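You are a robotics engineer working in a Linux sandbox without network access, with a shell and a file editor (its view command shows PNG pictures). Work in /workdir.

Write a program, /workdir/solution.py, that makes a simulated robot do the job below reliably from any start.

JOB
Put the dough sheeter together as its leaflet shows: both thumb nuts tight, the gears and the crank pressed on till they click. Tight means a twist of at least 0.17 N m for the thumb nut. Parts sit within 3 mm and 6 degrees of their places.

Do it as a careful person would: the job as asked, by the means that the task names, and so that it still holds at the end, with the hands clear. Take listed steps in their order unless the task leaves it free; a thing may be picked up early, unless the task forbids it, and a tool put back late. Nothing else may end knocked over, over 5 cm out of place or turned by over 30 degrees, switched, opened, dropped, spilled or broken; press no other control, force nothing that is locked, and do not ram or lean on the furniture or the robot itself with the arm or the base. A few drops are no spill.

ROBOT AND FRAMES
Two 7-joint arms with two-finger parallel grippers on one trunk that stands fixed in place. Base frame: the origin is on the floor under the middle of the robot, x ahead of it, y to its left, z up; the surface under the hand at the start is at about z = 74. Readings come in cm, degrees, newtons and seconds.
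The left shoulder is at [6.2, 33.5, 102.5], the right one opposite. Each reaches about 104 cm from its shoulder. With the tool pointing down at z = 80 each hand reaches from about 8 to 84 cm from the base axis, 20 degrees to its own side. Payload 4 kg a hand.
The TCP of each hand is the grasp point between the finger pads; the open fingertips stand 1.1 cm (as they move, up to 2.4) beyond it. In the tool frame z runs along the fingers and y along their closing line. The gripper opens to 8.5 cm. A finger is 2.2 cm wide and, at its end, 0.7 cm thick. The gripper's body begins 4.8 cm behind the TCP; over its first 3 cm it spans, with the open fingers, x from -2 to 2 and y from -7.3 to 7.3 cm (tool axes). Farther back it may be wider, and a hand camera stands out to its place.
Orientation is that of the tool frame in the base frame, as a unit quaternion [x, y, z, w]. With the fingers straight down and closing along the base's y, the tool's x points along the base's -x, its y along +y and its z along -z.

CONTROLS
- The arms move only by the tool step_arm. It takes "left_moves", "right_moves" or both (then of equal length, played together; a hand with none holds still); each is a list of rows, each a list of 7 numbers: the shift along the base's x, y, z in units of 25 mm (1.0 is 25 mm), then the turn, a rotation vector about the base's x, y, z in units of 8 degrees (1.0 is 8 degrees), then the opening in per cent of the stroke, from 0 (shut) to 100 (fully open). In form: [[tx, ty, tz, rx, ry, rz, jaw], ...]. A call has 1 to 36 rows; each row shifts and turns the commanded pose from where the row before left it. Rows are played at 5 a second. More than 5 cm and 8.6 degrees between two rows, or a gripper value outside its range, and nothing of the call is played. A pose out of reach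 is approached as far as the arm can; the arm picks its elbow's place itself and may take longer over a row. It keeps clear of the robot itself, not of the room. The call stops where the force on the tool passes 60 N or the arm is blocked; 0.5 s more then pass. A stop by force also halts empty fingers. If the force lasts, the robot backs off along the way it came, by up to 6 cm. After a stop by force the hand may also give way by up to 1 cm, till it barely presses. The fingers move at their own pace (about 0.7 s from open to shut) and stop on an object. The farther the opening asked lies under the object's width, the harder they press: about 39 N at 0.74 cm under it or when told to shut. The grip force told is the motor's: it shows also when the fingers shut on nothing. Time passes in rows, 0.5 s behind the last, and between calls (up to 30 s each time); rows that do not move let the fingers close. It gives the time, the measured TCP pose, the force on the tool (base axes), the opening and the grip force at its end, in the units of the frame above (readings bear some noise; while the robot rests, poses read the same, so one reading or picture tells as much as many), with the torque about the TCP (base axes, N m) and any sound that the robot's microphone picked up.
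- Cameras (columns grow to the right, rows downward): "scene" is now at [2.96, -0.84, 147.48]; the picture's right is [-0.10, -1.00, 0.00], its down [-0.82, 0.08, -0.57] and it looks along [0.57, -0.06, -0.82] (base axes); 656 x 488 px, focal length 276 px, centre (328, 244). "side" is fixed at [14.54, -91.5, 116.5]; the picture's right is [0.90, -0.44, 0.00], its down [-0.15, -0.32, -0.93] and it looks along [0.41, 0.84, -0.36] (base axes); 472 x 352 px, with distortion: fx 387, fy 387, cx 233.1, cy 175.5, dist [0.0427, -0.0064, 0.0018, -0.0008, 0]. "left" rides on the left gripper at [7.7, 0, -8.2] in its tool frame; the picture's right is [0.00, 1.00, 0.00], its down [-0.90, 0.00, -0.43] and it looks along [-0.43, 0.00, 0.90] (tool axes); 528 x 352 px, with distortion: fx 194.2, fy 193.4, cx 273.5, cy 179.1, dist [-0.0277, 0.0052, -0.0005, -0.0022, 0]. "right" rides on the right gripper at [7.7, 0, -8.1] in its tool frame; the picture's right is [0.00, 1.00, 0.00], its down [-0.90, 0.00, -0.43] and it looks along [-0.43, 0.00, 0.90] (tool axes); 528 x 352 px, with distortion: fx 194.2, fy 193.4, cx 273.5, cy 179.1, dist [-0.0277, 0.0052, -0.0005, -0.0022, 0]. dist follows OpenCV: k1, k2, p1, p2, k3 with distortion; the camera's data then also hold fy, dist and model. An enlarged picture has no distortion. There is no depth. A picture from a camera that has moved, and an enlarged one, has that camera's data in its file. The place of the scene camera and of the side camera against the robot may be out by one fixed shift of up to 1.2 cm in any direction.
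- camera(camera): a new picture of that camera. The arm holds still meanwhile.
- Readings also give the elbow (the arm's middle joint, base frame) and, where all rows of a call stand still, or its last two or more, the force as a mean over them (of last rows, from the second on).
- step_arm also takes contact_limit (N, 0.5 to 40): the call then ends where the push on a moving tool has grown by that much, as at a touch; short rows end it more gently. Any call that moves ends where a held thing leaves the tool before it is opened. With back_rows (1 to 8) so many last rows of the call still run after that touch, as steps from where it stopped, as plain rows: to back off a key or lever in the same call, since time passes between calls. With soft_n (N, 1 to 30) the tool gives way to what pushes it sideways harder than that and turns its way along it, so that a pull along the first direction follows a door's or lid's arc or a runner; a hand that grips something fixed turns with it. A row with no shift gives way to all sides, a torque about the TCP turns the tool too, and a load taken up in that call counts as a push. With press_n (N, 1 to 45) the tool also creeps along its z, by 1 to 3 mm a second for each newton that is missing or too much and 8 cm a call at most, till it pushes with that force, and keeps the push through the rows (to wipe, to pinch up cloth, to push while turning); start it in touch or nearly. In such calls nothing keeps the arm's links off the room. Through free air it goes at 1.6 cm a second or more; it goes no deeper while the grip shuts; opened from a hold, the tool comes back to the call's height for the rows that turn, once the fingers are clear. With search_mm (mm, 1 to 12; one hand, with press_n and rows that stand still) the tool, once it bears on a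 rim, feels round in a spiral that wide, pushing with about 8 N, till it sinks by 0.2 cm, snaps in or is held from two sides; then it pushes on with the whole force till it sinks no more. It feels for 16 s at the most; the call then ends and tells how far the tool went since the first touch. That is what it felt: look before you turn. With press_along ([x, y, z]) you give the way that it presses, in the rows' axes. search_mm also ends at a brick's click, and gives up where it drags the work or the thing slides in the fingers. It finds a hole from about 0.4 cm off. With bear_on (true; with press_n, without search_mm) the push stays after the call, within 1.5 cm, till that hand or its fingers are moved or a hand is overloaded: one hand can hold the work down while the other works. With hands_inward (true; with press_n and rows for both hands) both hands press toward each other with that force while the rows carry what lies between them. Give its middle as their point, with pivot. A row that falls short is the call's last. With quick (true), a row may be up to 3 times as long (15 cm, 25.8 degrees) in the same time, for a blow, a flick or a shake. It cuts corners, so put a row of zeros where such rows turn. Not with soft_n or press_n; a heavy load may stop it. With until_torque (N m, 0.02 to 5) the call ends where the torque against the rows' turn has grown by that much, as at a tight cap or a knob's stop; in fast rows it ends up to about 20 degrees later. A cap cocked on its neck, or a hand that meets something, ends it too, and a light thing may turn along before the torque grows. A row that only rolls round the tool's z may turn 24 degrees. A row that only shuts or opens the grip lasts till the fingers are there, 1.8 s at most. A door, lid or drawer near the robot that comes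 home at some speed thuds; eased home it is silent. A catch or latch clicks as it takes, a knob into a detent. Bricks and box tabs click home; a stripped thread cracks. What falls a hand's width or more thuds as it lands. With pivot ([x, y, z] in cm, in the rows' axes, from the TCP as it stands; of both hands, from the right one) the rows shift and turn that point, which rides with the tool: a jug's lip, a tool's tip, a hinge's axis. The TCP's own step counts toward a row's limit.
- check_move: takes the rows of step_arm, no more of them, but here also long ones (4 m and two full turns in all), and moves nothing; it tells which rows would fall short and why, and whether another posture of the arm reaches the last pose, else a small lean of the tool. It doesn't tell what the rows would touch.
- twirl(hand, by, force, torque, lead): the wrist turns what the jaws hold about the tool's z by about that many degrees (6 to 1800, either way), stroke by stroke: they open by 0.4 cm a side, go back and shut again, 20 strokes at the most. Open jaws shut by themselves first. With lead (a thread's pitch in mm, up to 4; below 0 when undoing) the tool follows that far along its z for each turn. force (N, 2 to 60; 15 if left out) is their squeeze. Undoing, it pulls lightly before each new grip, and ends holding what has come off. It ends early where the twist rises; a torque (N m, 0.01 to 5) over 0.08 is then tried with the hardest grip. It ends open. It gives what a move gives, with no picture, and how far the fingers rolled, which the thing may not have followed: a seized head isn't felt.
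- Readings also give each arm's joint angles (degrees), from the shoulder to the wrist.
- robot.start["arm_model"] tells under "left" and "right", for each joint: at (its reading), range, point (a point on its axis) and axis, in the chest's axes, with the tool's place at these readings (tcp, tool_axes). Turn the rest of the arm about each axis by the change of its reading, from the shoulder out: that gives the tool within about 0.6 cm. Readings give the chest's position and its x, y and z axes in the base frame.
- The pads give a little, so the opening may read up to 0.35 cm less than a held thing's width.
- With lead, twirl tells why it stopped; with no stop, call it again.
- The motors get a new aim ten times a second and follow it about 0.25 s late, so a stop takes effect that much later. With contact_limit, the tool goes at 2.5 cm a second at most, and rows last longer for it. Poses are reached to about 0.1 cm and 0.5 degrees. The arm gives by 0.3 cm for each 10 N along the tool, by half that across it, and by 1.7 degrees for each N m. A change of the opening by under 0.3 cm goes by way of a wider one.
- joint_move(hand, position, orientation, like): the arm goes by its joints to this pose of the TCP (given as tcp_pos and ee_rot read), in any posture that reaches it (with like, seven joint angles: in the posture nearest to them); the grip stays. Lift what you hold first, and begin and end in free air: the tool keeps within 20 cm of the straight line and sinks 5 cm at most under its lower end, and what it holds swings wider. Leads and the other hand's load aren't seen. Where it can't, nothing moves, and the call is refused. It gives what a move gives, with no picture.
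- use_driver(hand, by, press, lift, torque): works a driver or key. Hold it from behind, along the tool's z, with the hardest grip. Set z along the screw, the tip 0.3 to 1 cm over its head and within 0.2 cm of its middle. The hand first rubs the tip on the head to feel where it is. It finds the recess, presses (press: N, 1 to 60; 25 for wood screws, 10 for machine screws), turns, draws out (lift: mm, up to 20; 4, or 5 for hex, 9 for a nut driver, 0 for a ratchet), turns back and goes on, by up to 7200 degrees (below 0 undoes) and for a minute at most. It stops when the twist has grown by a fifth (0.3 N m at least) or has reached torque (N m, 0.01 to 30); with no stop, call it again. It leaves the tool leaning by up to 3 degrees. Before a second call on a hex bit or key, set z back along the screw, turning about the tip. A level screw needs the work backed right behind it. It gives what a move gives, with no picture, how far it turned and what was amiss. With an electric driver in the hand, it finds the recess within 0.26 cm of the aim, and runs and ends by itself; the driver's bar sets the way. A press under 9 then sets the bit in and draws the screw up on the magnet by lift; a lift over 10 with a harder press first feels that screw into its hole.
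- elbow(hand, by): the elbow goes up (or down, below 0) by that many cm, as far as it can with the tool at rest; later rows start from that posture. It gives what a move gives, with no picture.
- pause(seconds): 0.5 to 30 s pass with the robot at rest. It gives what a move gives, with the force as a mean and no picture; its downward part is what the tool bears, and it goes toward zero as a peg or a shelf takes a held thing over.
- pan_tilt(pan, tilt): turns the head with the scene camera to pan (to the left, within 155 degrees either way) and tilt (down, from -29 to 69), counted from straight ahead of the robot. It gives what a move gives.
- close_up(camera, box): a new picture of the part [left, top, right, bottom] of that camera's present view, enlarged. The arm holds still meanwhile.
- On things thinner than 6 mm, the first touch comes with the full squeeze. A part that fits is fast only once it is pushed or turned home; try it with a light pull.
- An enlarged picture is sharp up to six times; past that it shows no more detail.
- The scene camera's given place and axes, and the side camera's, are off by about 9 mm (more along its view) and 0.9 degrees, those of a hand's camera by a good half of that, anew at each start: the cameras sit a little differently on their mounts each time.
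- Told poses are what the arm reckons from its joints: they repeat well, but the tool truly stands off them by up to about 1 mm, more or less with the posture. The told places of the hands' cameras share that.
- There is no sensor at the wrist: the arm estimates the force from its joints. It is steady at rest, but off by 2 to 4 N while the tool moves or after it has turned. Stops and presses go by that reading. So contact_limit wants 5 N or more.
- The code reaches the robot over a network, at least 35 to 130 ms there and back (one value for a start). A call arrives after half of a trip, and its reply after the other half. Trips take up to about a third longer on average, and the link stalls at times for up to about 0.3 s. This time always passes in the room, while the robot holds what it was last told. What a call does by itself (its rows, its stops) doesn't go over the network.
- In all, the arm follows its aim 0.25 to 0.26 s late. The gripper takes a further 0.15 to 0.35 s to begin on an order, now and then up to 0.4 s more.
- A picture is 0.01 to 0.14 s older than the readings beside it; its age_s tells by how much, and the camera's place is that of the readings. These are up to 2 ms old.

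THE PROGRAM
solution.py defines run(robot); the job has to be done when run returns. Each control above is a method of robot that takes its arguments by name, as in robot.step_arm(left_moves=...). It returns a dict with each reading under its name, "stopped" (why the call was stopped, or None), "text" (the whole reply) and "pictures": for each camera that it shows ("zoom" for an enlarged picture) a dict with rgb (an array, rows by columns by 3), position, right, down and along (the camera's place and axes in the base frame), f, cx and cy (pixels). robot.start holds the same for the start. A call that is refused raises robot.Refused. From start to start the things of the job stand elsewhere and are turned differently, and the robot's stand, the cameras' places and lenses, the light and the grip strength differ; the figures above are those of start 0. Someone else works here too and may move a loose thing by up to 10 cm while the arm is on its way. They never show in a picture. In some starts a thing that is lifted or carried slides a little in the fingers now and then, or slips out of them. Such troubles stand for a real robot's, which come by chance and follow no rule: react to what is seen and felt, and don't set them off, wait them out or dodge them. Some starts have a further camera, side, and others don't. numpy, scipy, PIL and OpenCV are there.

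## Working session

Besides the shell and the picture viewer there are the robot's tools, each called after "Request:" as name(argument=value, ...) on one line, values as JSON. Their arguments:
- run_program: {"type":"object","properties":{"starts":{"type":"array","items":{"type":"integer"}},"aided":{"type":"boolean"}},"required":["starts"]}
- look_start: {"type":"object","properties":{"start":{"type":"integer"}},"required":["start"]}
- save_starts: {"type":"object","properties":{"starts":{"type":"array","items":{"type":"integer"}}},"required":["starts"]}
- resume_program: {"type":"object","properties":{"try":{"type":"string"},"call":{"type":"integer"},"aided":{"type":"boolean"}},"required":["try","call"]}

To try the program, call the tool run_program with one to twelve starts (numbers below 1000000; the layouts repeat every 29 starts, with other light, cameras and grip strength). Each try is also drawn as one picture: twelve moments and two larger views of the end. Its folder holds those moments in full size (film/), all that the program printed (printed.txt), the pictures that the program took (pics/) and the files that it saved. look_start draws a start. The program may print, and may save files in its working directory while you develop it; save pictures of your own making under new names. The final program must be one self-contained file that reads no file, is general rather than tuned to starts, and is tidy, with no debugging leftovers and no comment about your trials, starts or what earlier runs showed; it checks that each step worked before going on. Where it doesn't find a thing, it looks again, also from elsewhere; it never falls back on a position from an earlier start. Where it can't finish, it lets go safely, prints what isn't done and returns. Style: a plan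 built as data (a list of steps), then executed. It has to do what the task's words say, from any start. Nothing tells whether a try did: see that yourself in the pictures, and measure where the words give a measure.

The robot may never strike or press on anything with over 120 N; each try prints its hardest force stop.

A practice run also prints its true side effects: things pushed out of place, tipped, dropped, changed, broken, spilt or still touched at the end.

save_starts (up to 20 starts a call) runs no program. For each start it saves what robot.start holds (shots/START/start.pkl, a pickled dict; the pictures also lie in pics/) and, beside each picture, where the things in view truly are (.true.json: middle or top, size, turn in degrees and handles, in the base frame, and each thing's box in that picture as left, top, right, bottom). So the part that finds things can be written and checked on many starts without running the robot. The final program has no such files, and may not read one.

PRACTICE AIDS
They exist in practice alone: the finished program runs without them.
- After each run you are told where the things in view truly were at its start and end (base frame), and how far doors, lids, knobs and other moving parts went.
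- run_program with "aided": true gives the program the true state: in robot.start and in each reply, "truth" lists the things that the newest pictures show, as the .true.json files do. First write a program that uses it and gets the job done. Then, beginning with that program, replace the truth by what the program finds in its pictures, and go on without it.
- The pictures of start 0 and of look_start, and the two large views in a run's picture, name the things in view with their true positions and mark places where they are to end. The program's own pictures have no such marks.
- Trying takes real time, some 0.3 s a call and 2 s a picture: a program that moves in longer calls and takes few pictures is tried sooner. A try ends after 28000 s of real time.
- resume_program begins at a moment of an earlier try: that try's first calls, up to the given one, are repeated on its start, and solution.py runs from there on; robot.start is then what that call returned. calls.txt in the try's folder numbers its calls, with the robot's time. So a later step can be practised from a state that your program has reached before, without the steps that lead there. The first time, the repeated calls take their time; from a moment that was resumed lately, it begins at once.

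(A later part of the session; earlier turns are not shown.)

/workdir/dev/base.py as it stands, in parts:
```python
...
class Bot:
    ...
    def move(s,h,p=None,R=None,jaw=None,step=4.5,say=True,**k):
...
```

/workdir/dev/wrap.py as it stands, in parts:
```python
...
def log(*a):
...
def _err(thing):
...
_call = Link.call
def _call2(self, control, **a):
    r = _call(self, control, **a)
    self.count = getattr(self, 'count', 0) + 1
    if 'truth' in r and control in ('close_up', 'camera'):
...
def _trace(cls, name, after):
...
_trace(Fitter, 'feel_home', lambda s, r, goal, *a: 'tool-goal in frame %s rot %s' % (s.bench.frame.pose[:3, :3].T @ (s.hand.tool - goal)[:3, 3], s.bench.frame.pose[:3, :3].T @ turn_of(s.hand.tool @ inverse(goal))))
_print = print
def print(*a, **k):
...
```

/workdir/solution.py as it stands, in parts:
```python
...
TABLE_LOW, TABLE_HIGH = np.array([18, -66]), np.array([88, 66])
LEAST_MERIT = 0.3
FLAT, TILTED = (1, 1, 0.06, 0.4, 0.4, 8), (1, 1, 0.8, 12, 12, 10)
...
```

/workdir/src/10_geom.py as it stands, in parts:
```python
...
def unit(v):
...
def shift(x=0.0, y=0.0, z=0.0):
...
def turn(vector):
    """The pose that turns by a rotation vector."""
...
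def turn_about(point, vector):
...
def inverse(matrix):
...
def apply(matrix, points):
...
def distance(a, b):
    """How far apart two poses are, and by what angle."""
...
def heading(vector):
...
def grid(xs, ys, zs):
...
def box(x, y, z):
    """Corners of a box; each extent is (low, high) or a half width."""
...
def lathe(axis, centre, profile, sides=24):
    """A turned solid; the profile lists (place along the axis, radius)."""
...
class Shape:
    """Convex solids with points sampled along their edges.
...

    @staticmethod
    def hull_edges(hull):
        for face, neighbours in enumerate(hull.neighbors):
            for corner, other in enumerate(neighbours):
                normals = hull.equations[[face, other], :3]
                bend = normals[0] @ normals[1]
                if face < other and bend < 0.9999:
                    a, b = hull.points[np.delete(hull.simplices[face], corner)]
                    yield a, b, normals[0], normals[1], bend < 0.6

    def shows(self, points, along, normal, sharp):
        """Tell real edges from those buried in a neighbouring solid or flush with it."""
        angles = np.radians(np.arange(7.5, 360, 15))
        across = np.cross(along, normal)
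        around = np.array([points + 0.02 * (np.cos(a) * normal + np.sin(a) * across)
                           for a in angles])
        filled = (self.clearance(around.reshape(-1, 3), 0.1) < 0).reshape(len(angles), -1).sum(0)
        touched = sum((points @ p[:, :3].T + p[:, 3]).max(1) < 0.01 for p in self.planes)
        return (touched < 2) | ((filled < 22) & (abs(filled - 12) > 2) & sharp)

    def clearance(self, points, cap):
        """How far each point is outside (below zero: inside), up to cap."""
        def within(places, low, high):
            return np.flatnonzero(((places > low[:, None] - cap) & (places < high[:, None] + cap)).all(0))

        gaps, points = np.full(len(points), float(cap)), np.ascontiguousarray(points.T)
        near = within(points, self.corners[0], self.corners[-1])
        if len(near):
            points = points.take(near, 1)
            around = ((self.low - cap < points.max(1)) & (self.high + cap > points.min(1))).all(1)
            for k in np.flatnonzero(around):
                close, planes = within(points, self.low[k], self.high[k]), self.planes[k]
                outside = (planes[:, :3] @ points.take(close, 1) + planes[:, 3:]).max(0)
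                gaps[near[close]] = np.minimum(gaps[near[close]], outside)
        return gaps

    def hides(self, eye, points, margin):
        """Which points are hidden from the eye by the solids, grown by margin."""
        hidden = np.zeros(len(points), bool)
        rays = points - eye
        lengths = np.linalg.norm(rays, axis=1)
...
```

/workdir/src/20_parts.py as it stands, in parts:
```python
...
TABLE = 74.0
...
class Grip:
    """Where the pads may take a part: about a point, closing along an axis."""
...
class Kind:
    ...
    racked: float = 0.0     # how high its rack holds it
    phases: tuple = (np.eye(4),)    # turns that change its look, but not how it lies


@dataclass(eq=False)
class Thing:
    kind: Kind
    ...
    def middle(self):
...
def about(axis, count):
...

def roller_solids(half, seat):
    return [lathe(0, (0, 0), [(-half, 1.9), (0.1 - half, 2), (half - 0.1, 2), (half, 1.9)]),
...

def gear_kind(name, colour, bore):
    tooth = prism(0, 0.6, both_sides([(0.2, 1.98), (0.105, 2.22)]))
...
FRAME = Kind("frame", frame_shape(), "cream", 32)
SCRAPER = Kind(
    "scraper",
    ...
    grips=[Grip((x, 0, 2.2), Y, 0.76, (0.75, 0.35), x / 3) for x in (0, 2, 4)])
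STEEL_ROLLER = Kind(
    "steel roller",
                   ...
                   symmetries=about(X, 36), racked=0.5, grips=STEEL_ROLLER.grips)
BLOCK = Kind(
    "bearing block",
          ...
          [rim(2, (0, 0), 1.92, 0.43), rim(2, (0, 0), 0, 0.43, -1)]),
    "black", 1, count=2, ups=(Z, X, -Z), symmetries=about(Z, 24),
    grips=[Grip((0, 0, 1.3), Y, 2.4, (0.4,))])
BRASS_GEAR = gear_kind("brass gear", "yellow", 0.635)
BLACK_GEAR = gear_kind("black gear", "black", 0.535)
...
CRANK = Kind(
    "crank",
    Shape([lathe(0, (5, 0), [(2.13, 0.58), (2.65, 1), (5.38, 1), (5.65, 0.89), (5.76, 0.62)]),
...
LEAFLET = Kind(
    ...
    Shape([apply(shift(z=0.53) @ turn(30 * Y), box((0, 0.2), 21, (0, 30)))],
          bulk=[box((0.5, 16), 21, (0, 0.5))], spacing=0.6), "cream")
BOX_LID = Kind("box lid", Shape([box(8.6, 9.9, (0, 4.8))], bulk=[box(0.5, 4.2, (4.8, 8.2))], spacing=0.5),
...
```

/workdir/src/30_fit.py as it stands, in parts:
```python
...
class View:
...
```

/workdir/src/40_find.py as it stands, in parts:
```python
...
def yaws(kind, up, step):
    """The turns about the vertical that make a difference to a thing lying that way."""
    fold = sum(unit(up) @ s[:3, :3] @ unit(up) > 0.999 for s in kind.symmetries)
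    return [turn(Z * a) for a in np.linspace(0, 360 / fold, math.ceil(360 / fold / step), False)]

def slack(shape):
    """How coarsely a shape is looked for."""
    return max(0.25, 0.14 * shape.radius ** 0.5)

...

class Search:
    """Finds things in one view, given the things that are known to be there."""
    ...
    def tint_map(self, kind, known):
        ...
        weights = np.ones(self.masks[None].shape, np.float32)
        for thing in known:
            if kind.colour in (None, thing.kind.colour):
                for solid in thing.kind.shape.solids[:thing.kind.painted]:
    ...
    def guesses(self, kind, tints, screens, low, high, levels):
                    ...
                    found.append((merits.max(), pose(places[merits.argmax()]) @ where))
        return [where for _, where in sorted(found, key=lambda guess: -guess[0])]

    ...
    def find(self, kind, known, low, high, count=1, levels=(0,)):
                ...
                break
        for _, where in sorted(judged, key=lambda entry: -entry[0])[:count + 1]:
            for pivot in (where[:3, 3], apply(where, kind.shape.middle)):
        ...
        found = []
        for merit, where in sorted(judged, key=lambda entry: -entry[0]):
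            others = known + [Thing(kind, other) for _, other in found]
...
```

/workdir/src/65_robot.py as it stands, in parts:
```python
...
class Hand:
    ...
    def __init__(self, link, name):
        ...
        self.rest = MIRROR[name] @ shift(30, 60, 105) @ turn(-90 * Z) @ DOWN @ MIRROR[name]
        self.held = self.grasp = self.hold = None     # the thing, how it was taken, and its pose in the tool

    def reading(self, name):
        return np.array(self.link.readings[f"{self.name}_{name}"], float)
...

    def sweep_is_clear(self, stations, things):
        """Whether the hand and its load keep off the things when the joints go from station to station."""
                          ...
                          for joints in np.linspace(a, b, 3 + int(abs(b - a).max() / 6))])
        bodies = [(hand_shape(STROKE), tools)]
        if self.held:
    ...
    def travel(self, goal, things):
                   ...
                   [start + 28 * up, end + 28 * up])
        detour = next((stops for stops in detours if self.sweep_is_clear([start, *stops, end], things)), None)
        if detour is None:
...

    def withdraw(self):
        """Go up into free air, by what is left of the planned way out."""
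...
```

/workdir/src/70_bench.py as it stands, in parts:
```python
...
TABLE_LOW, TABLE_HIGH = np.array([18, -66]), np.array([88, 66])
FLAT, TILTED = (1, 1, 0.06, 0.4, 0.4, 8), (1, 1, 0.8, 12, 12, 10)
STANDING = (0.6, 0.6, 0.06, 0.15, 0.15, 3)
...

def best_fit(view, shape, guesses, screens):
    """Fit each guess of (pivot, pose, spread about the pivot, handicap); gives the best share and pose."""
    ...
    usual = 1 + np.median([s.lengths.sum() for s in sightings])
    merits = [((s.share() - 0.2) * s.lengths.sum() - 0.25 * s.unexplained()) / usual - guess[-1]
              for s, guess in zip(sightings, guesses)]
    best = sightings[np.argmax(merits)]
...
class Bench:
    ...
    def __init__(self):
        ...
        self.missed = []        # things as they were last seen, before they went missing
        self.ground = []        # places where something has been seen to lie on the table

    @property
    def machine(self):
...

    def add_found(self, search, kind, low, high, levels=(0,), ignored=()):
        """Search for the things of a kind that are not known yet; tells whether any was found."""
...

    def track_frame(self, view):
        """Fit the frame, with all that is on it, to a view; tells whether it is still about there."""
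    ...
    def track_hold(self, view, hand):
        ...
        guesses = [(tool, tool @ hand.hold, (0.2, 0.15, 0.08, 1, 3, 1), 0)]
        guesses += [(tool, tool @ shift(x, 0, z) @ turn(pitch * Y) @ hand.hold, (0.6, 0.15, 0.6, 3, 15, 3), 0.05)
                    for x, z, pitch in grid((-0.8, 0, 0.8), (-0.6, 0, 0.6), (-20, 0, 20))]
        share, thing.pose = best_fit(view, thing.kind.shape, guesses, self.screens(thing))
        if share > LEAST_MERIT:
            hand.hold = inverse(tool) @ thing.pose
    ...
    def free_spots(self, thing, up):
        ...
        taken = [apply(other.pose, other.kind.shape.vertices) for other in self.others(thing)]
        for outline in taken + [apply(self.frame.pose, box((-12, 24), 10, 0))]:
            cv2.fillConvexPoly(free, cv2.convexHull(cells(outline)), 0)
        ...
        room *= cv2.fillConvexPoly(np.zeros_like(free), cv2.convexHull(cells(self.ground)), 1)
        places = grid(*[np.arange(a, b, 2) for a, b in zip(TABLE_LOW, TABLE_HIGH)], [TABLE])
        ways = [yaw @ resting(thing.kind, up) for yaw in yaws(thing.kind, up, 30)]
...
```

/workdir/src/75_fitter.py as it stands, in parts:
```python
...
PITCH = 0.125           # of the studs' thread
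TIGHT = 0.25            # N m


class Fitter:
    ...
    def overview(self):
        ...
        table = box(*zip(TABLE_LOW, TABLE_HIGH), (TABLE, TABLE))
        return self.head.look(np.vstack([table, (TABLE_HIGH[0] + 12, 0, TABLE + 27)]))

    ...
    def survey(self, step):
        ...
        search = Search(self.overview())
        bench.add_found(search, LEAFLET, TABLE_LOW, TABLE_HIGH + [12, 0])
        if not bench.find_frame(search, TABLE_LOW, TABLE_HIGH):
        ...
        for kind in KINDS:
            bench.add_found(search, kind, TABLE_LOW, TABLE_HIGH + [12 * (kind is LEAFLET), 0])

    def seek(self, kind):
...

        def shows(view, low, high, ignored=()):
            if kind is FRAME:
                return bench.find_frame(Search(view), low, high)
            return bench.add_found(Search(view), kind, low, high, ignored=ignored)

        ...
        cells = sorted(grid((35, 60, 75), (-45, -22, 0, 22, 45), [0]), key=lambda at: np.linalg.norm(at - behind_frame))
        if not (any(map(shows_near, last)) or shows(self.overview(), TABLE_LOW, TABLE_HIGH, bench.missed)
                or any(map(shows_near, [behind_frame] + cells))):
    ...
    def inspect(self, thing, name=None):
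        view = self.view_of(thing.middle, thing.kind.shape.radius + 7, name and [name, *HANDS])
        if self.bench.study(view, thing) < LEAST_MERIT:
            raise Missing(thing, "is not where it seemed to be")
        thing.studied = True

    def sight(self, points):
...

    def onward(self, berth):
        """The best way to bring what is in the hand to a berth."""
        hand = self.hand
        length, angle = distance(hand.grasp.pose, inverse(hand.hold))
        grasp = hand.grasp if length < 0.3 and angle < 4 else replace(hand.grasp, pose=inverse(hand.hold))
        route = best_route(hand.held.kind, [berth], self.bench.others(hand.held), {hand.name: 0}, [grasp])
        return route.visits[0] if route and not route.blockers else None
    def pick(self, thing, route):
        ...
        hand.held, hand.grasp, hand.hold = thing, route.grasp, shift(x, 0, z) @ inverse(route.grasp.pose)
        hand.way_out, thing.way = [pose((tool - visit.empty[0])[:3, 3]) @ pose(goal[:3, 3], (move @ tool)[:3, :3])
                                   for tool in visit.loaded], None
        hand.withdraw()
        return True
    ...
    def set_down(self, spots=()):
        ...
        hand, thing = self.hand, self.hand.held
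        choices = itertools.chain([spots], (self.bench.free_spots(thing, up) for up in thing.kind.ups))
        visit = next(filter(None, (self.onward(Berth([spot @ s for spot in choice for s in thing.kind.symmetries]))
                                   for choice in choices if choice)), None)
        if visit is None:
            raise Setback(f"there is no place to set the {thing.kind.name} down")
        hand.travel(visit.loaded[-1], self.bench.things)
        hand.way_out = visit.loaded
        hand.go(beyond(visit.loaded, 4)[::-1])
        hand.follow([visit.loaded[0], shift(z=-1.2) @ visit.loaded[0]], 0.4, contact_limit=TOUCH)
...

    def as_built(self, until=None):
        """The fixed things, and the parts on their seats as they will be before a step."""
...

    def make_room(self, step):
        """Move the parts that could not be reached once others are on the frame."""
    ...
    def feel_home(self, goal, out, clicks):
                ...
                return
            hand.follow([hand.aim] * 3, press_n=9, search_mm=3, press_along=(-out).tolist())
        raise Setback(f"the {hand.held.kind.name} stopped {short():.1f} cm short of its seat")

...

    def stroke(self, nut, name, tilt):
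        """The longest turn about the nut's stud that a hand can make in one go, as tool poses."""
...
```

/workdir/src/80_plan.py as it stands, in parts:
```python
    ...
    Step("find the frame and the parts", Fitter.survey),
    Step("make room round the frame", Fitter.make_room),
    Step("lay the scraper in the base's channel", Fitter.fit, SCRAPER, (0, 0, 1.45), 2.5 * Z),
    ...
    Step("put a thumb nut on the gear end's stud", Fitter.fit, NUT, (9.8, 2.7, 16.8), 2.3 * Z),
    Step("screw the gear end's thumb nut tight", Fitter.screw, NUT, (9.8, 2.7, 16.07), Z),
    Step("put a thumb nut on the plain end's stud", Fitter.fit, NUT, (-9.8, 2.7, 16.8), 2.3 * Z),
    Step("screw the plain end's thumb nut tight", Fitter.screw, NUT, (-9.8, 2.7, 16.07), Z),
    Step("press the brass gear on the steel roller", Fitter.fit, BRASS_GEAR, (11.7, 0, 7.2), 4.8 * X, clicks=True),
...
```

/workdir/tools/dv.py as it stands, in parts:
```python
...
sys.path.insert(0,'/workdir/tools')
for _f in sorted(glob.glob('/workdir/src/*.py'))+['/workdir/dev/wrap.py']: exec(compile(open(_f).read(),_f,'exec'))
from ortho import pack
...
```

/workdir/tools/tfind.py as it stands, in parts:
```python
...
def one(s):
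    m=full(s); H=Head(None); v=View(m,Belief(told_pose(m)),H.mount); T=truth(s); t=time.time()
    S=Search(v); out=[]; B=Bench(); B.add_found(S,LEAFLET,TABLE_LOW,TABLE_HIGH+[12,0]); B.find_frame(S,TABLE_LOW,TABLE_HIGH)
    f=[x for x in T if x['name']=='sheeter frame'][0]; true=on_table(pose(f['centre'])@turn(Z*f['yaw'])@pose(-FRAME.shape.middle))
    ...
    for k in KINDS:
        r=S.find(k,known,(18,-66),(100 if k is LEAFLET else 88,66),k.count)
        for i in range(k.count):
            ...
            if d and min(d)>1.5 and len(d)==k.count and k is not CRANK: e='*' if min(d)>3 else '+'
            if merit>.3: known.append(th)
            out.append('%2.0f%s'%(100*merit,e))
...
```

View /workdir/view/a.png

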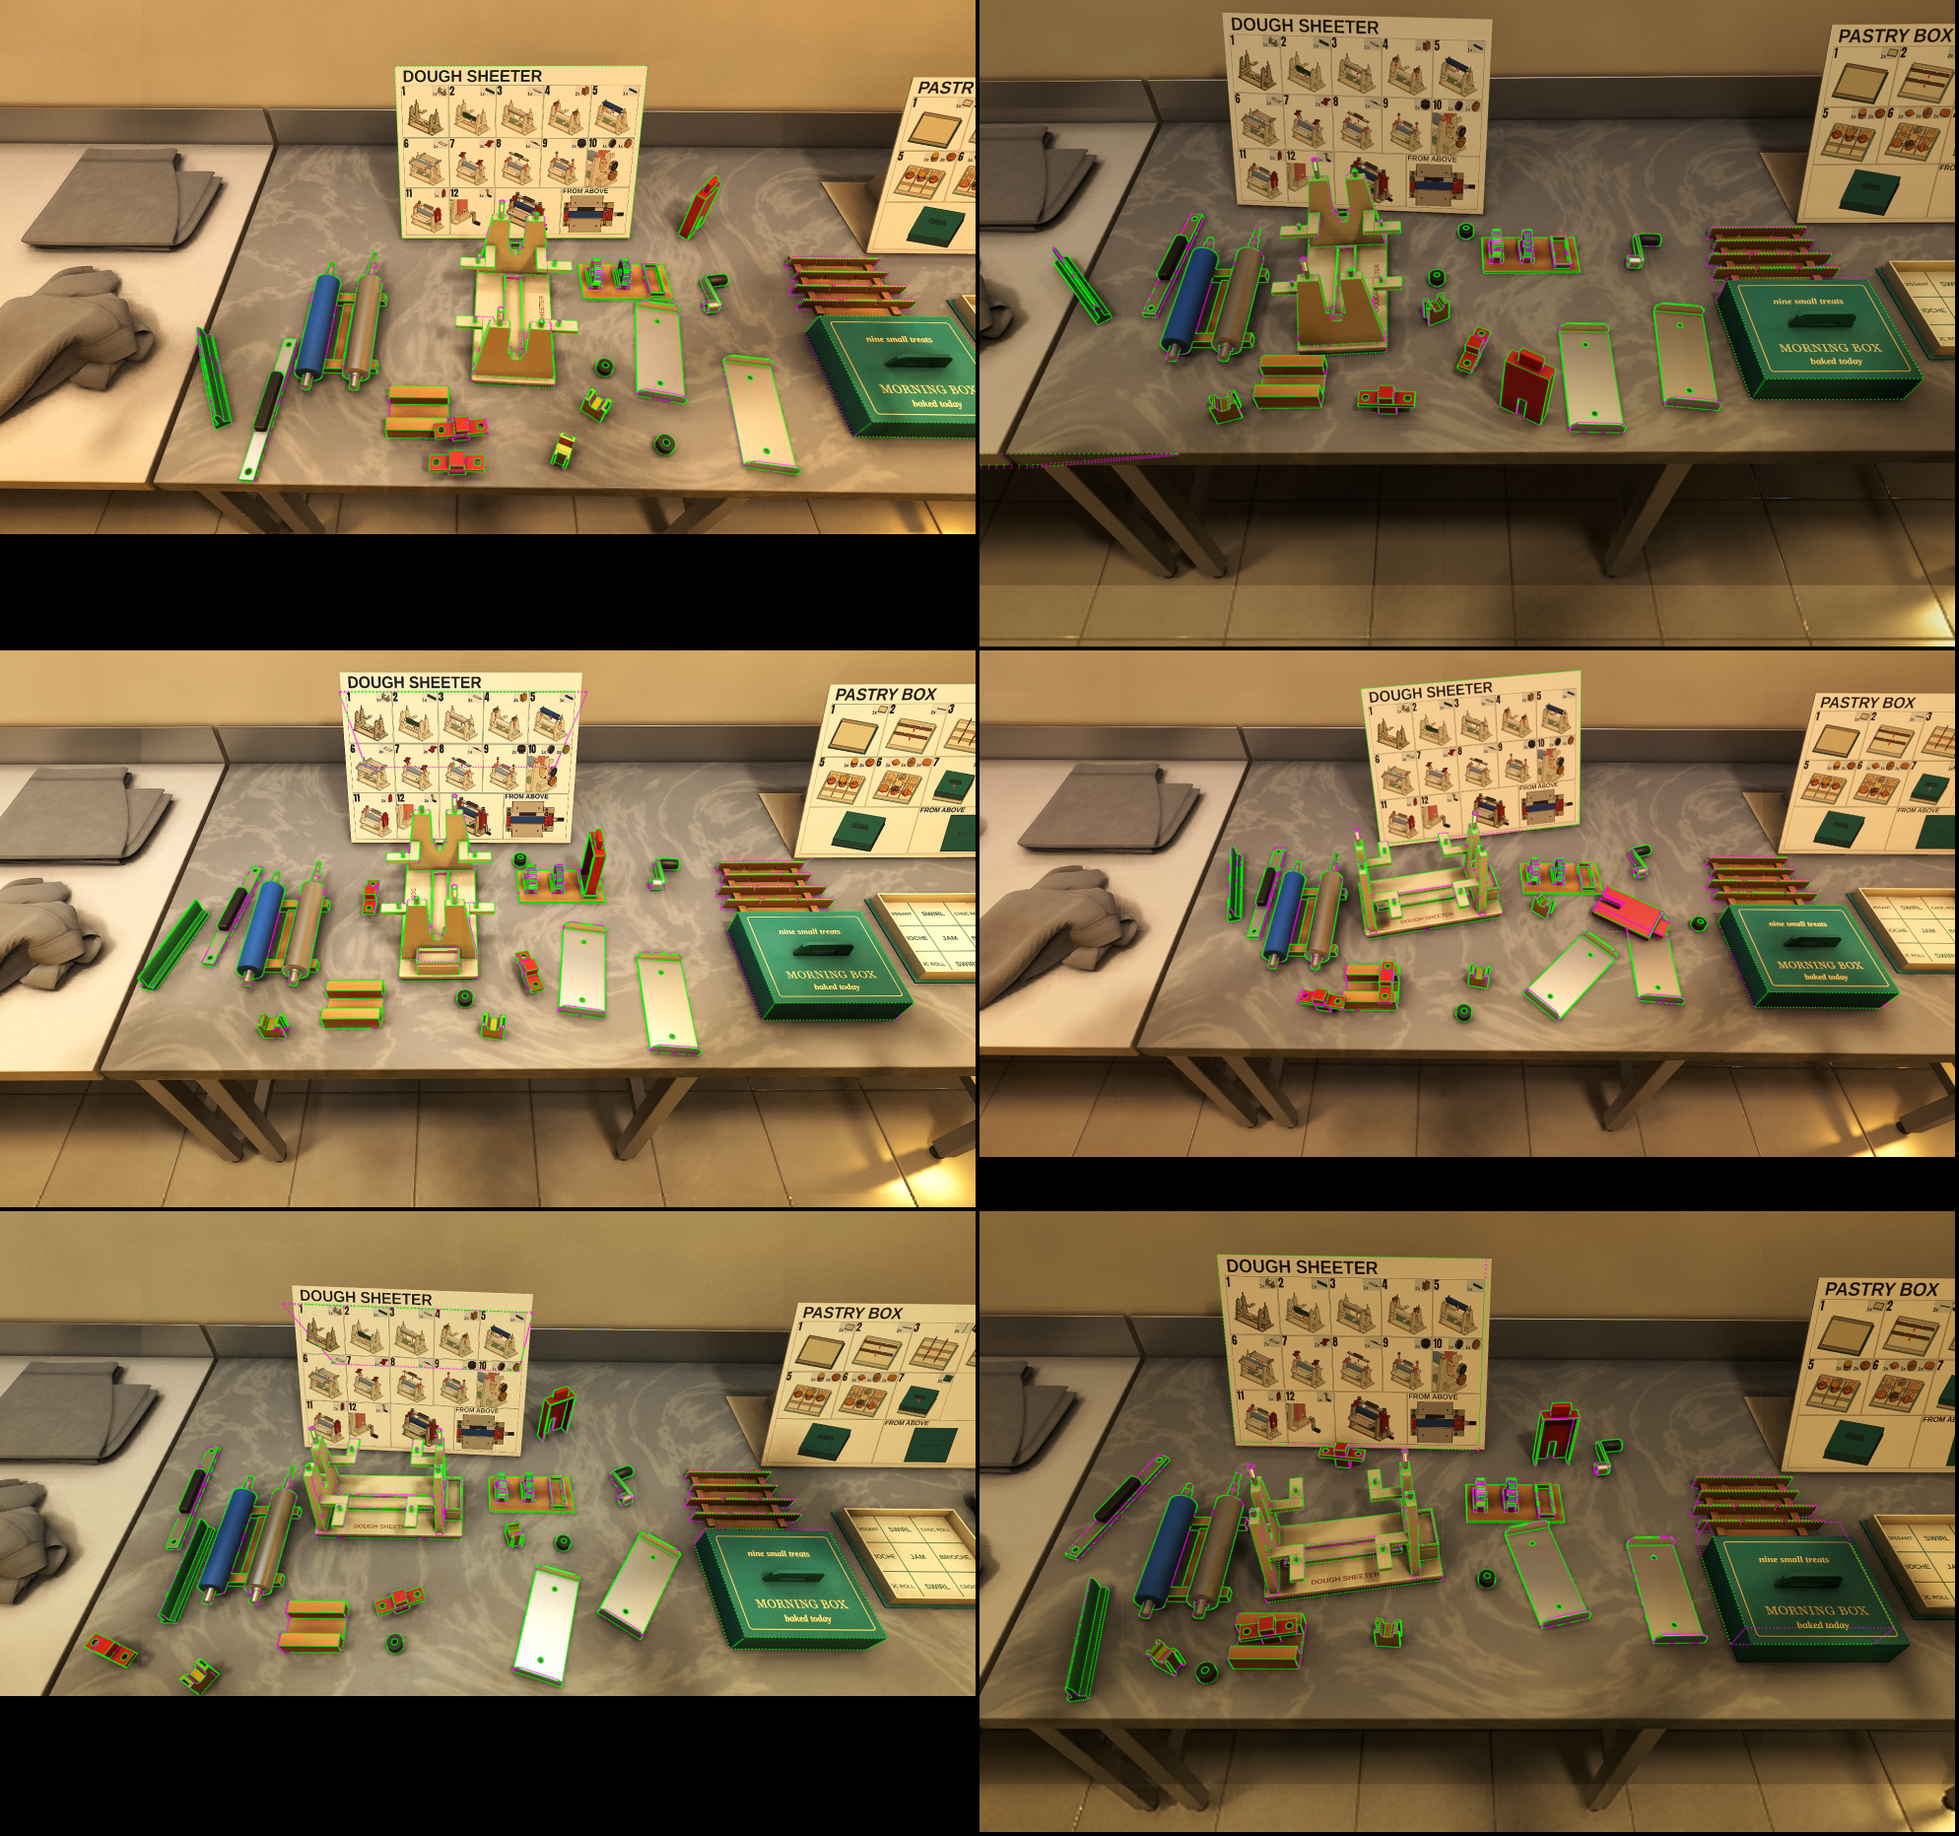

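```bash
cd /workdir && python3 - <<'EOF'
import sys; sys.path.insert(0,'tools')
from sub import *
# kinds
sub('20','''    phases: tuple = (np.eye(4),)    # turns that change its look, but not how it lies
''','''    phases: tuple = (np.eye(4),)    # turns that change its look, but not how it lies
    swing: float = 360      # within what angle it may be turned on the table
    tip: Shape = None       # what tells its one end from the other
    plain: float = 0.33     # how well it fits a close view at the least
''')
cut('20','def roller_solids','def gear_kind','''def roller_kind(name, colour, seat, collar=(), stub=()):
    body = [lathe(0, (0, 0), [(-8.7, 1.9), (-8.6, 2), (8.6, 2), (8.7, 1.9)]),
            lathe(0, (0, 0), [(-10.8, 0.6), (-10.7, 0.7), (11.1, 0.7)], 16), *collar]
    tip = [lathe(0, (0, 0), [(11.1, seat), (12.33, seat), (12.43, seat - 0.1)], 16), *stub]
    return Kind(name, Shape(body + tip), colour, 1, symmetries=about(X, 36), racked=0.5, tip=Shape(tip, bulk=body),
                grips=[Grip((x, 0, 0), Y, 4.0, (1.4, 0.9), abs(x)) for x in (0.2, 2, -2)])


''')
cut('20','STEEL_ROLLER = Kind(','BLOCK = Kind(','''STEEL_ROLLER = roller_kind("steel roller", None, 0.6, [lathe(0, (0, 0), [(-9.13, 0.94), (9.13, 0.94)], 16)],
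                           [lathe(0, (0, 0), [(12.43, 0.4), (14.8, 0.4), (14.9, 0.3)], 16)])
BLUE_ROLLER = roller_kind("blue roller", "blue", 0.5)
''')
sub('20','SCRAPER = Kind(','''CHANNEL = Kind("frame's channel", Shape([box(4, 1.46, (1.45, 2.2))]), symmetries=about(Z, 2),
               grips=[Grip((x, 0, 1.85), Y, 2.92, (0.22,), x / 3) for x in (0, 2, 3)])
SCRAPER = Kind(''')
sub('20','symmetries=about(Z, 24),','symmetries=about(Z, 24), plain=0.45,')
sub('20','spacing=0.6), "cream")','spacing=0.6), "cream", swing=90)')
# finding
cut('40','    fold = sum(','''

def slack''','''    swing = kind.swing / sum(unit(up) @ s[:3, :3] @ unit(up) > 0.999 for s in kind.symmetries)
    return [turn(Z * a) for a in np.linspace(-swing / 2, swing / 2, math.ceil(swing / step), False)]
''')
cut('40','''        for _, where in sorted(judged, key=lambda entry: -entry[0])[:count + 1]:''','''        for thing in known:
            for home''','''        for _, where in best_first(judged)[:count + 1] if kind.swing == 360 else ():
            for pivot in (where[:3, 3], apply(where, kind.shape.middle)):
                judged.append(self.judge(kind, turn_about(pivot, 180 * Z) @ where, tints, screens))
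        for (_, where), way in itertools.product(best_first(judged)[:count], (X, -X, Y, -Y)):
            judged.append(self.judge(kind, pose(2.5 * slack(kind.shape) * way) @ where, tints, screens))
''')
sub('40','in sorted(judged, key=lambda entry: -entry[0]):','in best_first(judged):')
sub('40','sorted(found, key=lambda guess: -guess[0])','best_first(found)')
sub('40','class Search:','''def best_first(entries):
    return sorted(entries, key=lambda entry: -entry[0])


class Search:''')
sub('70','FLAT, TILTED =','BACK_ROW = np.array([20, 0])        # the leaflet may stand so much farther off\nFLAT, TILTED =')
sub('75','TABLE_LOW, TABLE_HIGH + [12, 0])','TABLE_LOW + BACK_ROW, TABLE_HIGH + BACK_ROW)')
sub('75','''            bench.add_found(search, kind, TABLE_LOW, TABLE_HIGH + [12 * (kind is LEAFLET), 0])''','''            bench.add_found(search, kind, *np.array([TABLE_LOW, TABLE_HIGH]) + BACK_ROW * (kind is LEAFLET))''')
sub('75','(TABLE_HIGH[0] + 12, 0, TABLE + 27)','(TABLE_HIGH[0] + BACK_ROW[0], 0, TABLE + 27)')
sub('tools/tfind.py','TABLE_LOW,TABLE_HIGH+[12,0]','TABLE_LOW+BACK_ROW,TABLE_HIGH+BACK_ROW')
sub('tools/tfind.py','(18,-66),(100 if k is LEAFLET else 88,66)','*np.array([TABLE_LOW, TABLE_HIGH]) + BACK_ROW * (k is LEAFLET)')
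sub('tools/tfind.py','if merit>.3:','if merit>(.28 if k.grips else .22):')
cut('70','    def add_found(','    def track_frame','''    def add_found(self, search, kind, low, high):
        """Search for the things of a kind that are not known yet; tells whether any was found."""
        def doubt(thing):
            return sum(0.1 for other in missed if np.linalg.norm(other.middle - thing.middle) < 3)

        missing = kind.count - sum(thing.kind is kind for thing in self.things)
        missed = [thing for thing in self.missed if thing.kind is kind]
        found = [(merit, Thing(kind, where))
                 for merit, where in search.find(kind, self.things, low, high, missing + bool(missed))]
        found = best_first((merit - doubt(thing), thing) for merit, thing in found)[:missing]
        self.ground += [thing.middle[:2] for merit, thing in found if merit > 0.45]
        found = [thing for merit, thing in found if merit > (0.28 if thing.loose else 0.22)]
        self.things += found
        return bool(found)

''')
sub('75','''        def shows(view, low, high, ignored=()):
            if kind is FRAME:
                return bench.find_frame(Search(view), low, high)
            return bench.add_found(Search(view), kind, low, high, ignored=ignored)''','''        def shows(view, low, high):
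            if kind is FRAME:
                return bench.find_frame(Search(view), low, high)
            return bench.add_found(Search(view), kind, low, high)''')
sub('75','TABLE_LOW, TABLE_HIGH, bench.missed)','TABLE_LOW, TABLE_HIGH)')
sub('70','''        self.ground = []        # places where something has been seen to lie on the table
''','''        self.ground = []        # places where something has been seen to lie on the table
        self.slide = 0 * X      # how the frame is about to be moved
''')
sub('70','''        for outline in taken + [apply(self.frame.pose, box((-12, 24), 10, 0))]:''','''        workplace = apply(self.frame.pose, box((-12, 24), 10, 0))
        for outline in taken + [np.vstack([workplace, workplace + self.slide])]:''')
# slides: the farther, the less likely
sub('70','def best_fit(view, shape, guesses, screens):','def best_fit(view, shape, guesses, screens, unlikeliness=lambda where: 0):')
sub('70','''    merits = [((s.share() - 0.2) * s.lengths.sum() - 0.25 * s.unexplained()) / usual - guess[-1]
              for s, guess in zip(sightings, guesses)]''','''    merits = [((s.share() - 0.2) * s.lengths.sum() - 0.25 * s.unexplained()) / usual
              - guess[-1] - unlikeliness(s.placed()) for s, guess in zip(sightings, guesses)]''')
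sub('70','''        share, thing.pose = best_fit(view, thing.kind.shape, guesses, self.screens(thing))
''','''        share, thing.pose = best_fit(view, thing.kind.shape, guesses, self.screens(thing),
                                     lambda where: np.dot(distance(tool, where @ inverse(hand.hold)), (0.03, 0.003)))
''')
sub('70','(0.6, 0.15, 0.6, 3, 15, 3), 0.05)','(0.6, 0.15, 0.6, 3, 15, 3), 0.03)')
# travel
cut('65','    def sweep_is_clear','        bodies =','''    def sweep(self, stations):
        """The tool's poses while the joints go from station to station."""
        return np.array([arm_at(self.name, joints)[1] for a, b in itertools.pairwise(stations)
                         for joints in np.linspace(a, b, 3 + int(abs(b - a).max() / 6))])

    def keeps_clear(self, tools, things):
        """Whether the hand and its load come no nearer to the things on the way than at its ends."""
''')
cut('65','        detour = next(','    def withdraw','''        detour = next((stops for stops in detours if self.keeps_clear(self.sweep([start, *stops, end]), things)), None)
        if detour is None:
            raise Setback(f"the {self.name} hand has no free way")
        for where, joints in [(arm_at(self.name, stop)[1], stop) for stop in detour] + [(goal, end)]:
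            self.swing_to(where, joints)

    def swing_to(self, goal, joints):
        try:
            reply = self.link.call("joint_move", hand=self.name, position=goal[:3, 3].tolist(), like=joints.tolist(),
                                   orientation=Rotation.from_matrix(goal[:3, :3]).as_quat().tolist())
        except Setback:
            return self.go([*self.sweep([self.joints, joints])[1:-1], goal], stride=2.5)
        self.aim = self.tool if reply["stopped"] else goal
        self.check_hold(reply)
        if reply["stopped"]:
            raise Setback(f"the {self.name} hand was stopped: {reply['stopped']}")

''')
# fitter
sub('75','''        if self.bench.study(view, thing) < LEAST_MERIT:
            raise Missing(thing, "is not where it seemed to be")
        thing.studied = True
''','''        if self.bench.study(view, thing) < thing.kind.plain:
            raise Missing(thing, "is not where it seemed to be")
        if thing.kind.tip:
            thing.pose = max((thing.pose @ way for way in about(Z, 2)), key=lambda where: self.tip_merit(thing, where))
        thing.studied = True

    def tip_merit(self, thing, where):
        """How plainly an enlarged picture shows a roller's long end where that pose would have it."""
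        tip = thing.kind.tip
        view = self.hand.look(apply(where, tip.points))
        return best_fit(view, tip, [(where, where, (0.12, 0.1, 0.1, 0, 0, 0), 0)], self.bench.screens(thing))[0]
''')
sub('75','''    def onward(self, berth):
        """The best way to bring what is in the hand to a berth."""
        hand = self.hand
        length, angle = distance(hand.grasp.pose, inverse(hand.hold))
        grasp = hand.grasp if length < 0.3 and angle < 4 else replace(hand.grasp, pose=inverse(hand.hold))
''','''    def onward(self, berth, roughly=False):
        """The best way to bring what is in the hand to a berth; roughly takes no heed of how it has slid."""
        hand = self.hand
        length, angle = distance(hand.grasp.pose, inverse(hand.hold))
        grasp = hand.grasp if roughly or (length < 0.3 and angle < 4) else replace(hand.grasp, pose=inverse(hand.hold))
''')
cut('75','        choices = itertools.chain([spots]','        if visit is None:','''        choices = itertools.chain([spots], (self.bench.free_spots(thing, up) for up in thing.kind.ups))
        visits = (self.onward(Berth([spot @ s for spot in choice for s in thing.kind.symmetries]), roughly)
                  for choice in choices if choice for roughly in (False, True))
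        visit = next(filter(None, visits), None)
''')
sub('75','hand.go(beyond(visit.loaded, 4)[::-1])','hand.go(beyond(visit.loaded, 5)[::-1])')
sub('75','''            if visit is None:
                self.set_down()''','''            if visit is None or hand.tries > 1:
                self.set_down()''')
sub('75','''        hand.way_out = visit.loaded
        hand.go(beyond(visit.loaded, np.linalg''','''        hand.way_out, hand.tries = visit.loaded, hand.tries + 1
        hand.go(beyond(visit.loaded, np.linalg''')
sub('75','''        hand.way_out, thing.way = [pose((tool - visit.empty[0])[:3, 3]) @ pose(goal[:3, 3], (move @ tool)[:3, :3])
                                   for tool in visit.loaded], None
''','''        hand.tries, thing.way = 0, None
        hand.way_out = [pose((tool - visit.empty[0])[:3, 3]) @ pose(goal[:3, 3], (move @ tool)[:3, :3])
                        for tool in visit.loaded]
''')
sub('65','''and its pose in the tool
''','''and its pose in the tool
        self.tries = 0                                # how often it has been offered to its seat
''')
sub('75','''                return
            hand.follow([hand.aim] * 3''','''                return
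            if short() < -0.25:
                raise Setback(f"the {hand.held.kind.name} did not click")
            hand.follow([hand.aim] * 3''')
cut('75','    def stroke(self',None,'''    @staticmethod
    def stroke(name, nut, things):
        """The longest turn about a nut (given by its pose) that a hand can make in one go, as tool poses."""
        tools = [pose(apply(nut, (0, 0, 0.3 + fingertip(2.3)))) @ turn(-angle * Z) @ DOWN
                 for angle in range(0, 360, 20)]
        free = [leeway(name, [tool, tool @ shift(z=-5)]).min() > 0
                and all(gap(hand_shape(3.3), tool, thing) > LEAST_GAP for thing in things) for tool in tools]
        runs = [[]]
        for tool, usable in 2 * list(zip(tools, free)):
            if not (usable and followable(name, runs[-1][-1:] + [tool])):
                runs.append([])
            runs[-1] += [tool] * bool(usable)
        return max(runs, key=len)

    def screw(self, step):
        """Run a nut down its stud in long, light strokes, and tighten it."""
        bench = self.bench
        nut = min((thing for thing in bench.things if thing.kind is step.kind),
                  key=lambda thing: distance(thing.pose, bench.frame.pose @ step.seats[0])[0])
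        start = bench.frame.pose @ pose(step.way) @ step.seats[0]
        name, tools = max(((name, self.stroke(name, start, bench.others(nut))) for name in HANDS),
                          key=lambda option: len(option[1]) + 3 * (option[0] == self.hand.name))
        if len(tools) < SHORTEST_STROKE:
            raise Setback("no hand can turn the nut where it is")
        hand = self.use(name)
        hand.travel(tools[0] @ shift(z=-5), bench.things)
        hand.set_jaws(3.3)
        try:
            hand.go([tools[0]], contact_limit=TOUCH + 2)
            if nut.seat is not None:
                nut.seat = None
                self.run_down(tools, 0.9 * 360 * step.way[2] / PITCH)
            hand.follow(tools[3:4], angle=24)
            self.tighten()
        finally:
            hand.way_out = between(hand.aim, hand.aim @ shift(z=-5))
        hand.withdraw()
        self.confirm(step, nut)

    def run_down(self, tools, angle):
        hand = self.hand
        while angle > 40:
            stroke, hand.opening = tools[:1 + int(angle / 20)], 1.95
            stopped = hand.follow(stroke, angle=24, until_torque=0.45)["stopped"]
            if hand.width < 2.05:
                hand.set_jaws(3.3)
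                raise Setback("the fingers find no nut on the stud")
            hand.opening = 3.3
            reached = np.argmin([distance(tool, hand.aim)[1] for tool in stroke])
            hand.follow([hand.aim, stroke[reached]])
            hand.follow(stroke[reached::-1], angle=24)
            angle = 0 if stopped else angle - 20 * reached

    def tighten(self):
        hand, stopped = self.hand, None
        for _ in range(5):
            stopped = stopped or self.link.call("twirl", hand=hand.name, by=720, force=20, torque=TIGHT,
                                                lead=4 * PITCH)["stopped"]
        hand.aim, hand.opening = hand.tool, hand.width
        if "torque asked" not in (stopped or ""):
            raise Setback(f"the nut did not come tight: {stopped}")
''')
sub('75','TIGHT = 0.25            # N m\n','TIGHT = 0.25            # N m\nSHORTEST_STROKE = 8     # poses\n')
sub('80','(9.8, 2.7, 16.07), Z)','(9.8, 2.7, 16.07), 0.73 * Z)'); sub('80','(-9.8, 2.7, 16.07), Z)','(-9.8, 2.7, 16.07), 0.73 * Z)')
sub('75','''    def as_built(self''','''    # -- Getting ready --

    def as_built(self''')
sub('75','''    def make_room(self''','''    def reaches(self, step):
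        """Whether a hand will be able to do a step where the frame stands."""
        things = self.as_built(step)
        if step.action is Fitter.screw:
            return any(len(self.stroke(name, things[-1].pose, things[:-1])) >= SHORTEST_STROKE for name in HANDS)
        route = best_route(step.kind, [self.seat_berth(step)], things, dict.fromkeys(HANDS, 0))
        return route is not None and route.cost < 9

    def in_the_way(self, move):
        path = between(self.bench.frame.pose, pose(move) @ self.bench.frame.pose, 1)
        return [thing for thing in self.bench.others(self.bench.frame)
                if gap(FRAME.shape, path, thing, 1.5) < gap(FRAME.shape, self.bench.frame.pose, thing, 1.5) - 0.2]

    def needed_slide(self):
        """The smallest move of the frame after which the hands reach all its seats with room to spare."""
        bench, start = self.bench, self.bench.frame.pose
        steps = sorted((step for step in PLAN[::-1] if step.kind), key=lambda step: step.action is Fitter.fit)

        def serves(move):
            bench.place_frame(pose(move) @ start)
            hitch = next((step for step in steps if not self.reaches(step)), None)
            steps.sort(key=lambda step: step is not hitch)
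            bench.place_frame(start)
            return hitch is None

        if serves(0 * X):
            return 0 * X
        moves = sorted(grid(np.arange(-18, -1, 2), np.arange(-12, 13, 2), [0]), key=np.linalg.norm)
        front = np.min(bench.ground, 0)[0] - apply(start, FRAME.shape.corners)[:, 0].min()
        return next((move for move in moves if move[0] > front and all(t.loose for t in self.in_the_way(move))
                     and serves(move - unit(move)) and serves(move)), 0 * X)

    def bring_near(self, step):
        """Slide the frame by its channel to where the hands can work on it, if they can't where it is."""
        bench = self.bench
        bench.slide = move = self.needed_slide()
        if not move.any():
            return
        for thing in self.in_the_way(move):
            if thing.loose and thing in self.in_the_way(move):
                self.move_aside(thing)
        berth = Berth([bench.frame.pose @ way for way in CHANNEL.symmetries], mates=bench.machine)
        route = best_route(CHANNEL, [berth], bench.things, dict.fromkeys(HANDS, 0))
        if route is None:
            raise Setback("no hand reaches the frame's channel")
        hand, (visit,) = self.use(route.hand), route.visits
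        hand.travel(visit.empty[-1], bench.things)
        hand.opening, hand.way_out = visit.opening, visit.empty
        hand.go(visit.empty[::-1], contact_limit=TOUCH + 2)
        hand.set_jaws(0)
        hand.follow([pose(move + 0.4 * unit(move)) @ hand.aim, pose(move) @ hand.aim], 0.3)
        hand.set_jaws(visit.opening)
        hand.way_out = [hand.aim @ inverse(visit.empty[0]) @ tool for tool in visit.empty]
        goal = pose(move) @ bench.frame.pose
        bench.place_frame(goal)
        self.seek(FRAME)
        bench.slide = 0 * X
        if distance(goal, bench.frame.pose)[0] > 0.8:
            raise Setback("the frame did not follow the hand")

    def make_room(self''')
sub('80','''    Step("make room round the frame"''','''    Step("have the frame within reach", Fitter.bring_near),
    Step("make room round the frame"''')
sub('dev/wrap.py',"_print = print","_trace(Fitter, 'tip_merit', lambda s, r, t, w: '%.2f %s' % (r or 0, _err(Thing(t.kind, w))))\n_trace(Fitter, 'needed_slide', lambda s, r: str(r))\n_print = print")
sub('dev/wrap.py','''    r = _call(self, control, **a)
''','''    try: r = _call(self, control, **a)
    except Setback as e: log('    REFUSED', str(e)[:150], a.get('position')); raise
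''')
EOF
cat > tools/tplan.py <<'EOF'
import sys; sys.path.insert(0,'/workdir/tools')
import dv
from dv import *
from truth import truth
TN=dv._TN
def world(s):
    T=truth(s); W=[Thing(KIND[n],w) for n,w in pickle.load(open('/workdir/data/found%d.pkl'%s,'rb'))]
    for k in KINDS:
        tt=[t for t in T if t['name']==TN.get(k.name,k.name) and k is not CRANK]
        for t in tt:
            c=[w for w in W if w.kind is k and np.linalg.norm(w.middle-t['centre'])<4]
            if c: c[0].pose=pose(t['centre']-c[0].middle)@c[0].pose; c[0].ok=1
            else: w=Thing(k,pose(t['centre'])@turn(Z*t['yaw'])@pose(-k.shape.middle)); w.ok=1; W.append(w); c=[w]
            if t['tilt']==0 and k not in(BLACK_GEAR,BRASS_GEAR): c[0].pose=pose(t['centre'])@turn(Z*heading(c[0].pose[:,0]))@pose(-k.shape.middle)
        if len(tt)==k.count: W=[w for w in W if w.kind is not k or hasattr(w,'ok')]
    for w in W:
        if not hasattr(w,'ok') and w.kind is not FRAME:
            f=flattened(w.kind,w.pose)[0]; ray=np.array([3,0,147])-w.middle; w.pose=pose(ray/ray[2]*(TABLE-lowest(w.kind.shape,f)))@f
    B=Bench(); B.place_frame(W[0].pose); B.things+=W[1:]; B.ground=[w.middle[:2] for w in W]
    return B
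class Dry(Fitter):
    """the fitter with the robot left out"""
    def __init__(s,B): s.bench=B; s.hand=type('H',(),dict(name='left',held=None))(); s.out=[]
    def inspect(s,t,name=None): t.studied=True
    def pick(s,t,r):
        h=s.hand; h.name,h.held,h.grasp,h.hold=r.hand,t,r.grasp,inverse(r.grasp.pose); s.last=r; return True
    def set_down(s,spots=()):
        t=s.hand.held; t.pose=spots[0]; s.hand.held=None; s.out.append('[%s %s%.0f>%.0f,%.0f%s]'%(t.kind.name.split()[-1],s.last.hand[0],s.last.cost,*t.middle[:2],'' if flattened(t.kind,t.pose)[1] else ' TIPPED'))
    def bring_home(s,step):
        t=s.hand.held; t.seat=inverse(s.bench.frame.pose)@s.last.visits[0].pose; s.bench.place_frame(s.bench.frame.pose); s.hand.held=None; s.out.append('%s%.0f'%(s.last.hand[0],s.last.cost))
def one(s):
    F=Dry(world(s)); t0=time.time(); B=F.bench
    try:
        B.slide=m=F.needed_slide(); F.out.append('%s %.0fs'%(m[:2].astype(int),time.time()-t0))
        if m.any():
            for t in F.in_the_way(m): F.move_aside(t)
            r=best_route(CHANNEL,[Berth([B.frame.pose@w for w in CHANNEL.symmetries],mates=B.machine)],B.things,dict.fromkeys(HANDS,0)); F.out.append('drag:%s'%(r and round(r.cost)))
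            B.place_frame(pose(m)@B.frame.pose); B.slide=0*X
        for st in PLAN[2:]:
            if st.action is Fitter.screw: F.out.append('.' if F.reaches(st) else '!TURN')
            elif st.action in (Fitter.fit,Fitter.make_room): st.action(F,st)
    except Setback as e: F.out.append('!! %s'%e)
    print('%2d'%s,' '.join(F.out),'%.0fs'%(time.time()-t0),flush=True)
if __name__=='__main__':
    import multiprocessing as mp
    with mp.Pool(2) as p: p.map(one,[int(a) for a in sys.argv[1:]] or range(29),1)
EOF
python3 tools/build.py ATTEMPTS=4 && (python3 tools/tfind.py > data/tfind.txt 2>&1; python3 tools/tplan.py > data/tplan.txt 2>&1) 
```

```text
2161 lines
Still running in the background as job /tmp/bash_jobs.1000/ff170fd1ad01 (pid 5050).
```

```bash
cd /workdir; cut -c1-16 data/tfind.txt | tr '\n' '|'; echo; cat data/tplan.txt
```

```text
       le bo bl | 1     82 45 54 | 0     75 58 54 | 2     66 39 52 | 3 FLIP86 57 55 | 4     87 39 51 | 5     88 38 49 | 6     59 44 55 | 7     84 41 51 | 9     81 59 51 | 8     74 63 48 |11     87 41 56 |10     77 52 49 |12     73 56 54 |13     66 45 50 |15     84 48 52 |14     77 50 51 |16     85 28 51 |17     88 47 56 |18     60 58 53 |19     87 48 45 |20     73 40 50 |21     71 60 53 |23     75 62 47 |22     73 58 51 |25     65 64 46 |24     84 60 52 |26     71 52 54 |27     73 40 45 |28     72 54 53 |
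 1 [0 0] 17s l1 l3 l3 r4 l2 l3 [guard r13>58,-26] r3 r0 r2 l5 l1 !TURN r3 . r4 r4 r6 [crank r2>68,-38] r1 41s
 2 [0 0] 36s l1 l3 l2 l6 l1 l3 l4 l0 r13 l2 l0 . l0 . l5 l4 [guard r3>48,-30] r4 !! no grasp reaches the crank 75s
 0 [0 0] 52s l1 l1 r4 r2 r1 r3 r3 r1 r3 r0 r0 . r1 . [gear r0>50,-34] [gear r0>50,-34] [gear r0>50,-34] [gear r0>50,-34] !! no grasp takes the brass gear to its seat 127s
 4 [0 0] 84s l1 l2 l2 l3 l0 l3 l4 l1 l3 l0 l1 . l0 . r6 r4 r4 r1 98s
 5 [0 0] 6s l1 [roller l1>70,12] l5 l2 l2 l0 l3 l4 l0 l0 l0 l0 . l0 . l4 l4 l4 r3 40s
 3 [0 0] 139s l1 l2 l2 l2 l1 l3 l3 l1 r4 l2 l0 . l1 . r6 r4 r4 r1 154s
 7 [0 0] 110s l2 l3 l2 l2 l1 l3 l4 l0 l1 l0 l0 . r3 . r4 r4 r4 r1 124s
 6 [0 0] 114s l1 [roller l3>72,14] l5 l2 l2 l3 l3 l3 l0 l1 l0 l0 . l0 . l4 l4 r6 r1 158s
 9 [0 0] 53s l1 l5 l2 l2 l0 l3 l4 l4 l3 l0 l0 . l0 . l4 l4 r6 r1 70s
 8 [0 0] 65s r3 r4 r2 l10 l0 l3 l4 l0 [cap l5>60,0 TIPPED] [cap l3>60,0 TIPPED] [cap l3>60,0 TIPPED] [cap l3>60,0 TIPPED] !! no grasp takes the bearing cap to its seat 100s
10 [0 0] 0s l1 l1 l12 l2 l0 l3 r5 l6 l0 l0 l4 !TURN r3 . [gear r3>58,-4] [gear r0>58,-4] [gear r0>58,-4] [gear r0>58,-4] !! no grasp takes the brass gear to its seat 42s
11 [0 0] 53s l2 l3 l2 l9 l1 l3 l4 l2 l3 l0 l0 . l0 . r7 r4 [guard r2>54,-34] r4 r10 81s
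12 [0 0] 49s l1 l4 l3 l3 l0 l3 l3 l0 l1 l0 l1 . r3 . r4 r4 r4 r1 65s
13 [0 0] 49s l1 l3 l2 r4 r2 r3 r3 r0 r0 l2 l1 . r3 . r5 r4 r4 r1 71s
14 [0 0] 78s l1 l5 l3 l3 l1 l3 l3 l0 l1 l0 l0 . l0 . l6 l4 r5 r1 96s
15 [0 0] 85s l1 l3 l2 l2 l0 l3 l3 l0 l0 l1 l1 . l0 . r6 r4 r4 r1 100s
17 [0 0] 1s l1 l1 l2 l6 l1 l3 l3 l0 l5 l1 l1 . r5 !TURN r5 r4 r4 r1 15s
16 [0 0] 56s l1 l1 l3 l9 l1 l3 r4 r0 r1 l2 l1 . r3 . [guard r0>44,-14] r4 r4 r4 r1 97s
```

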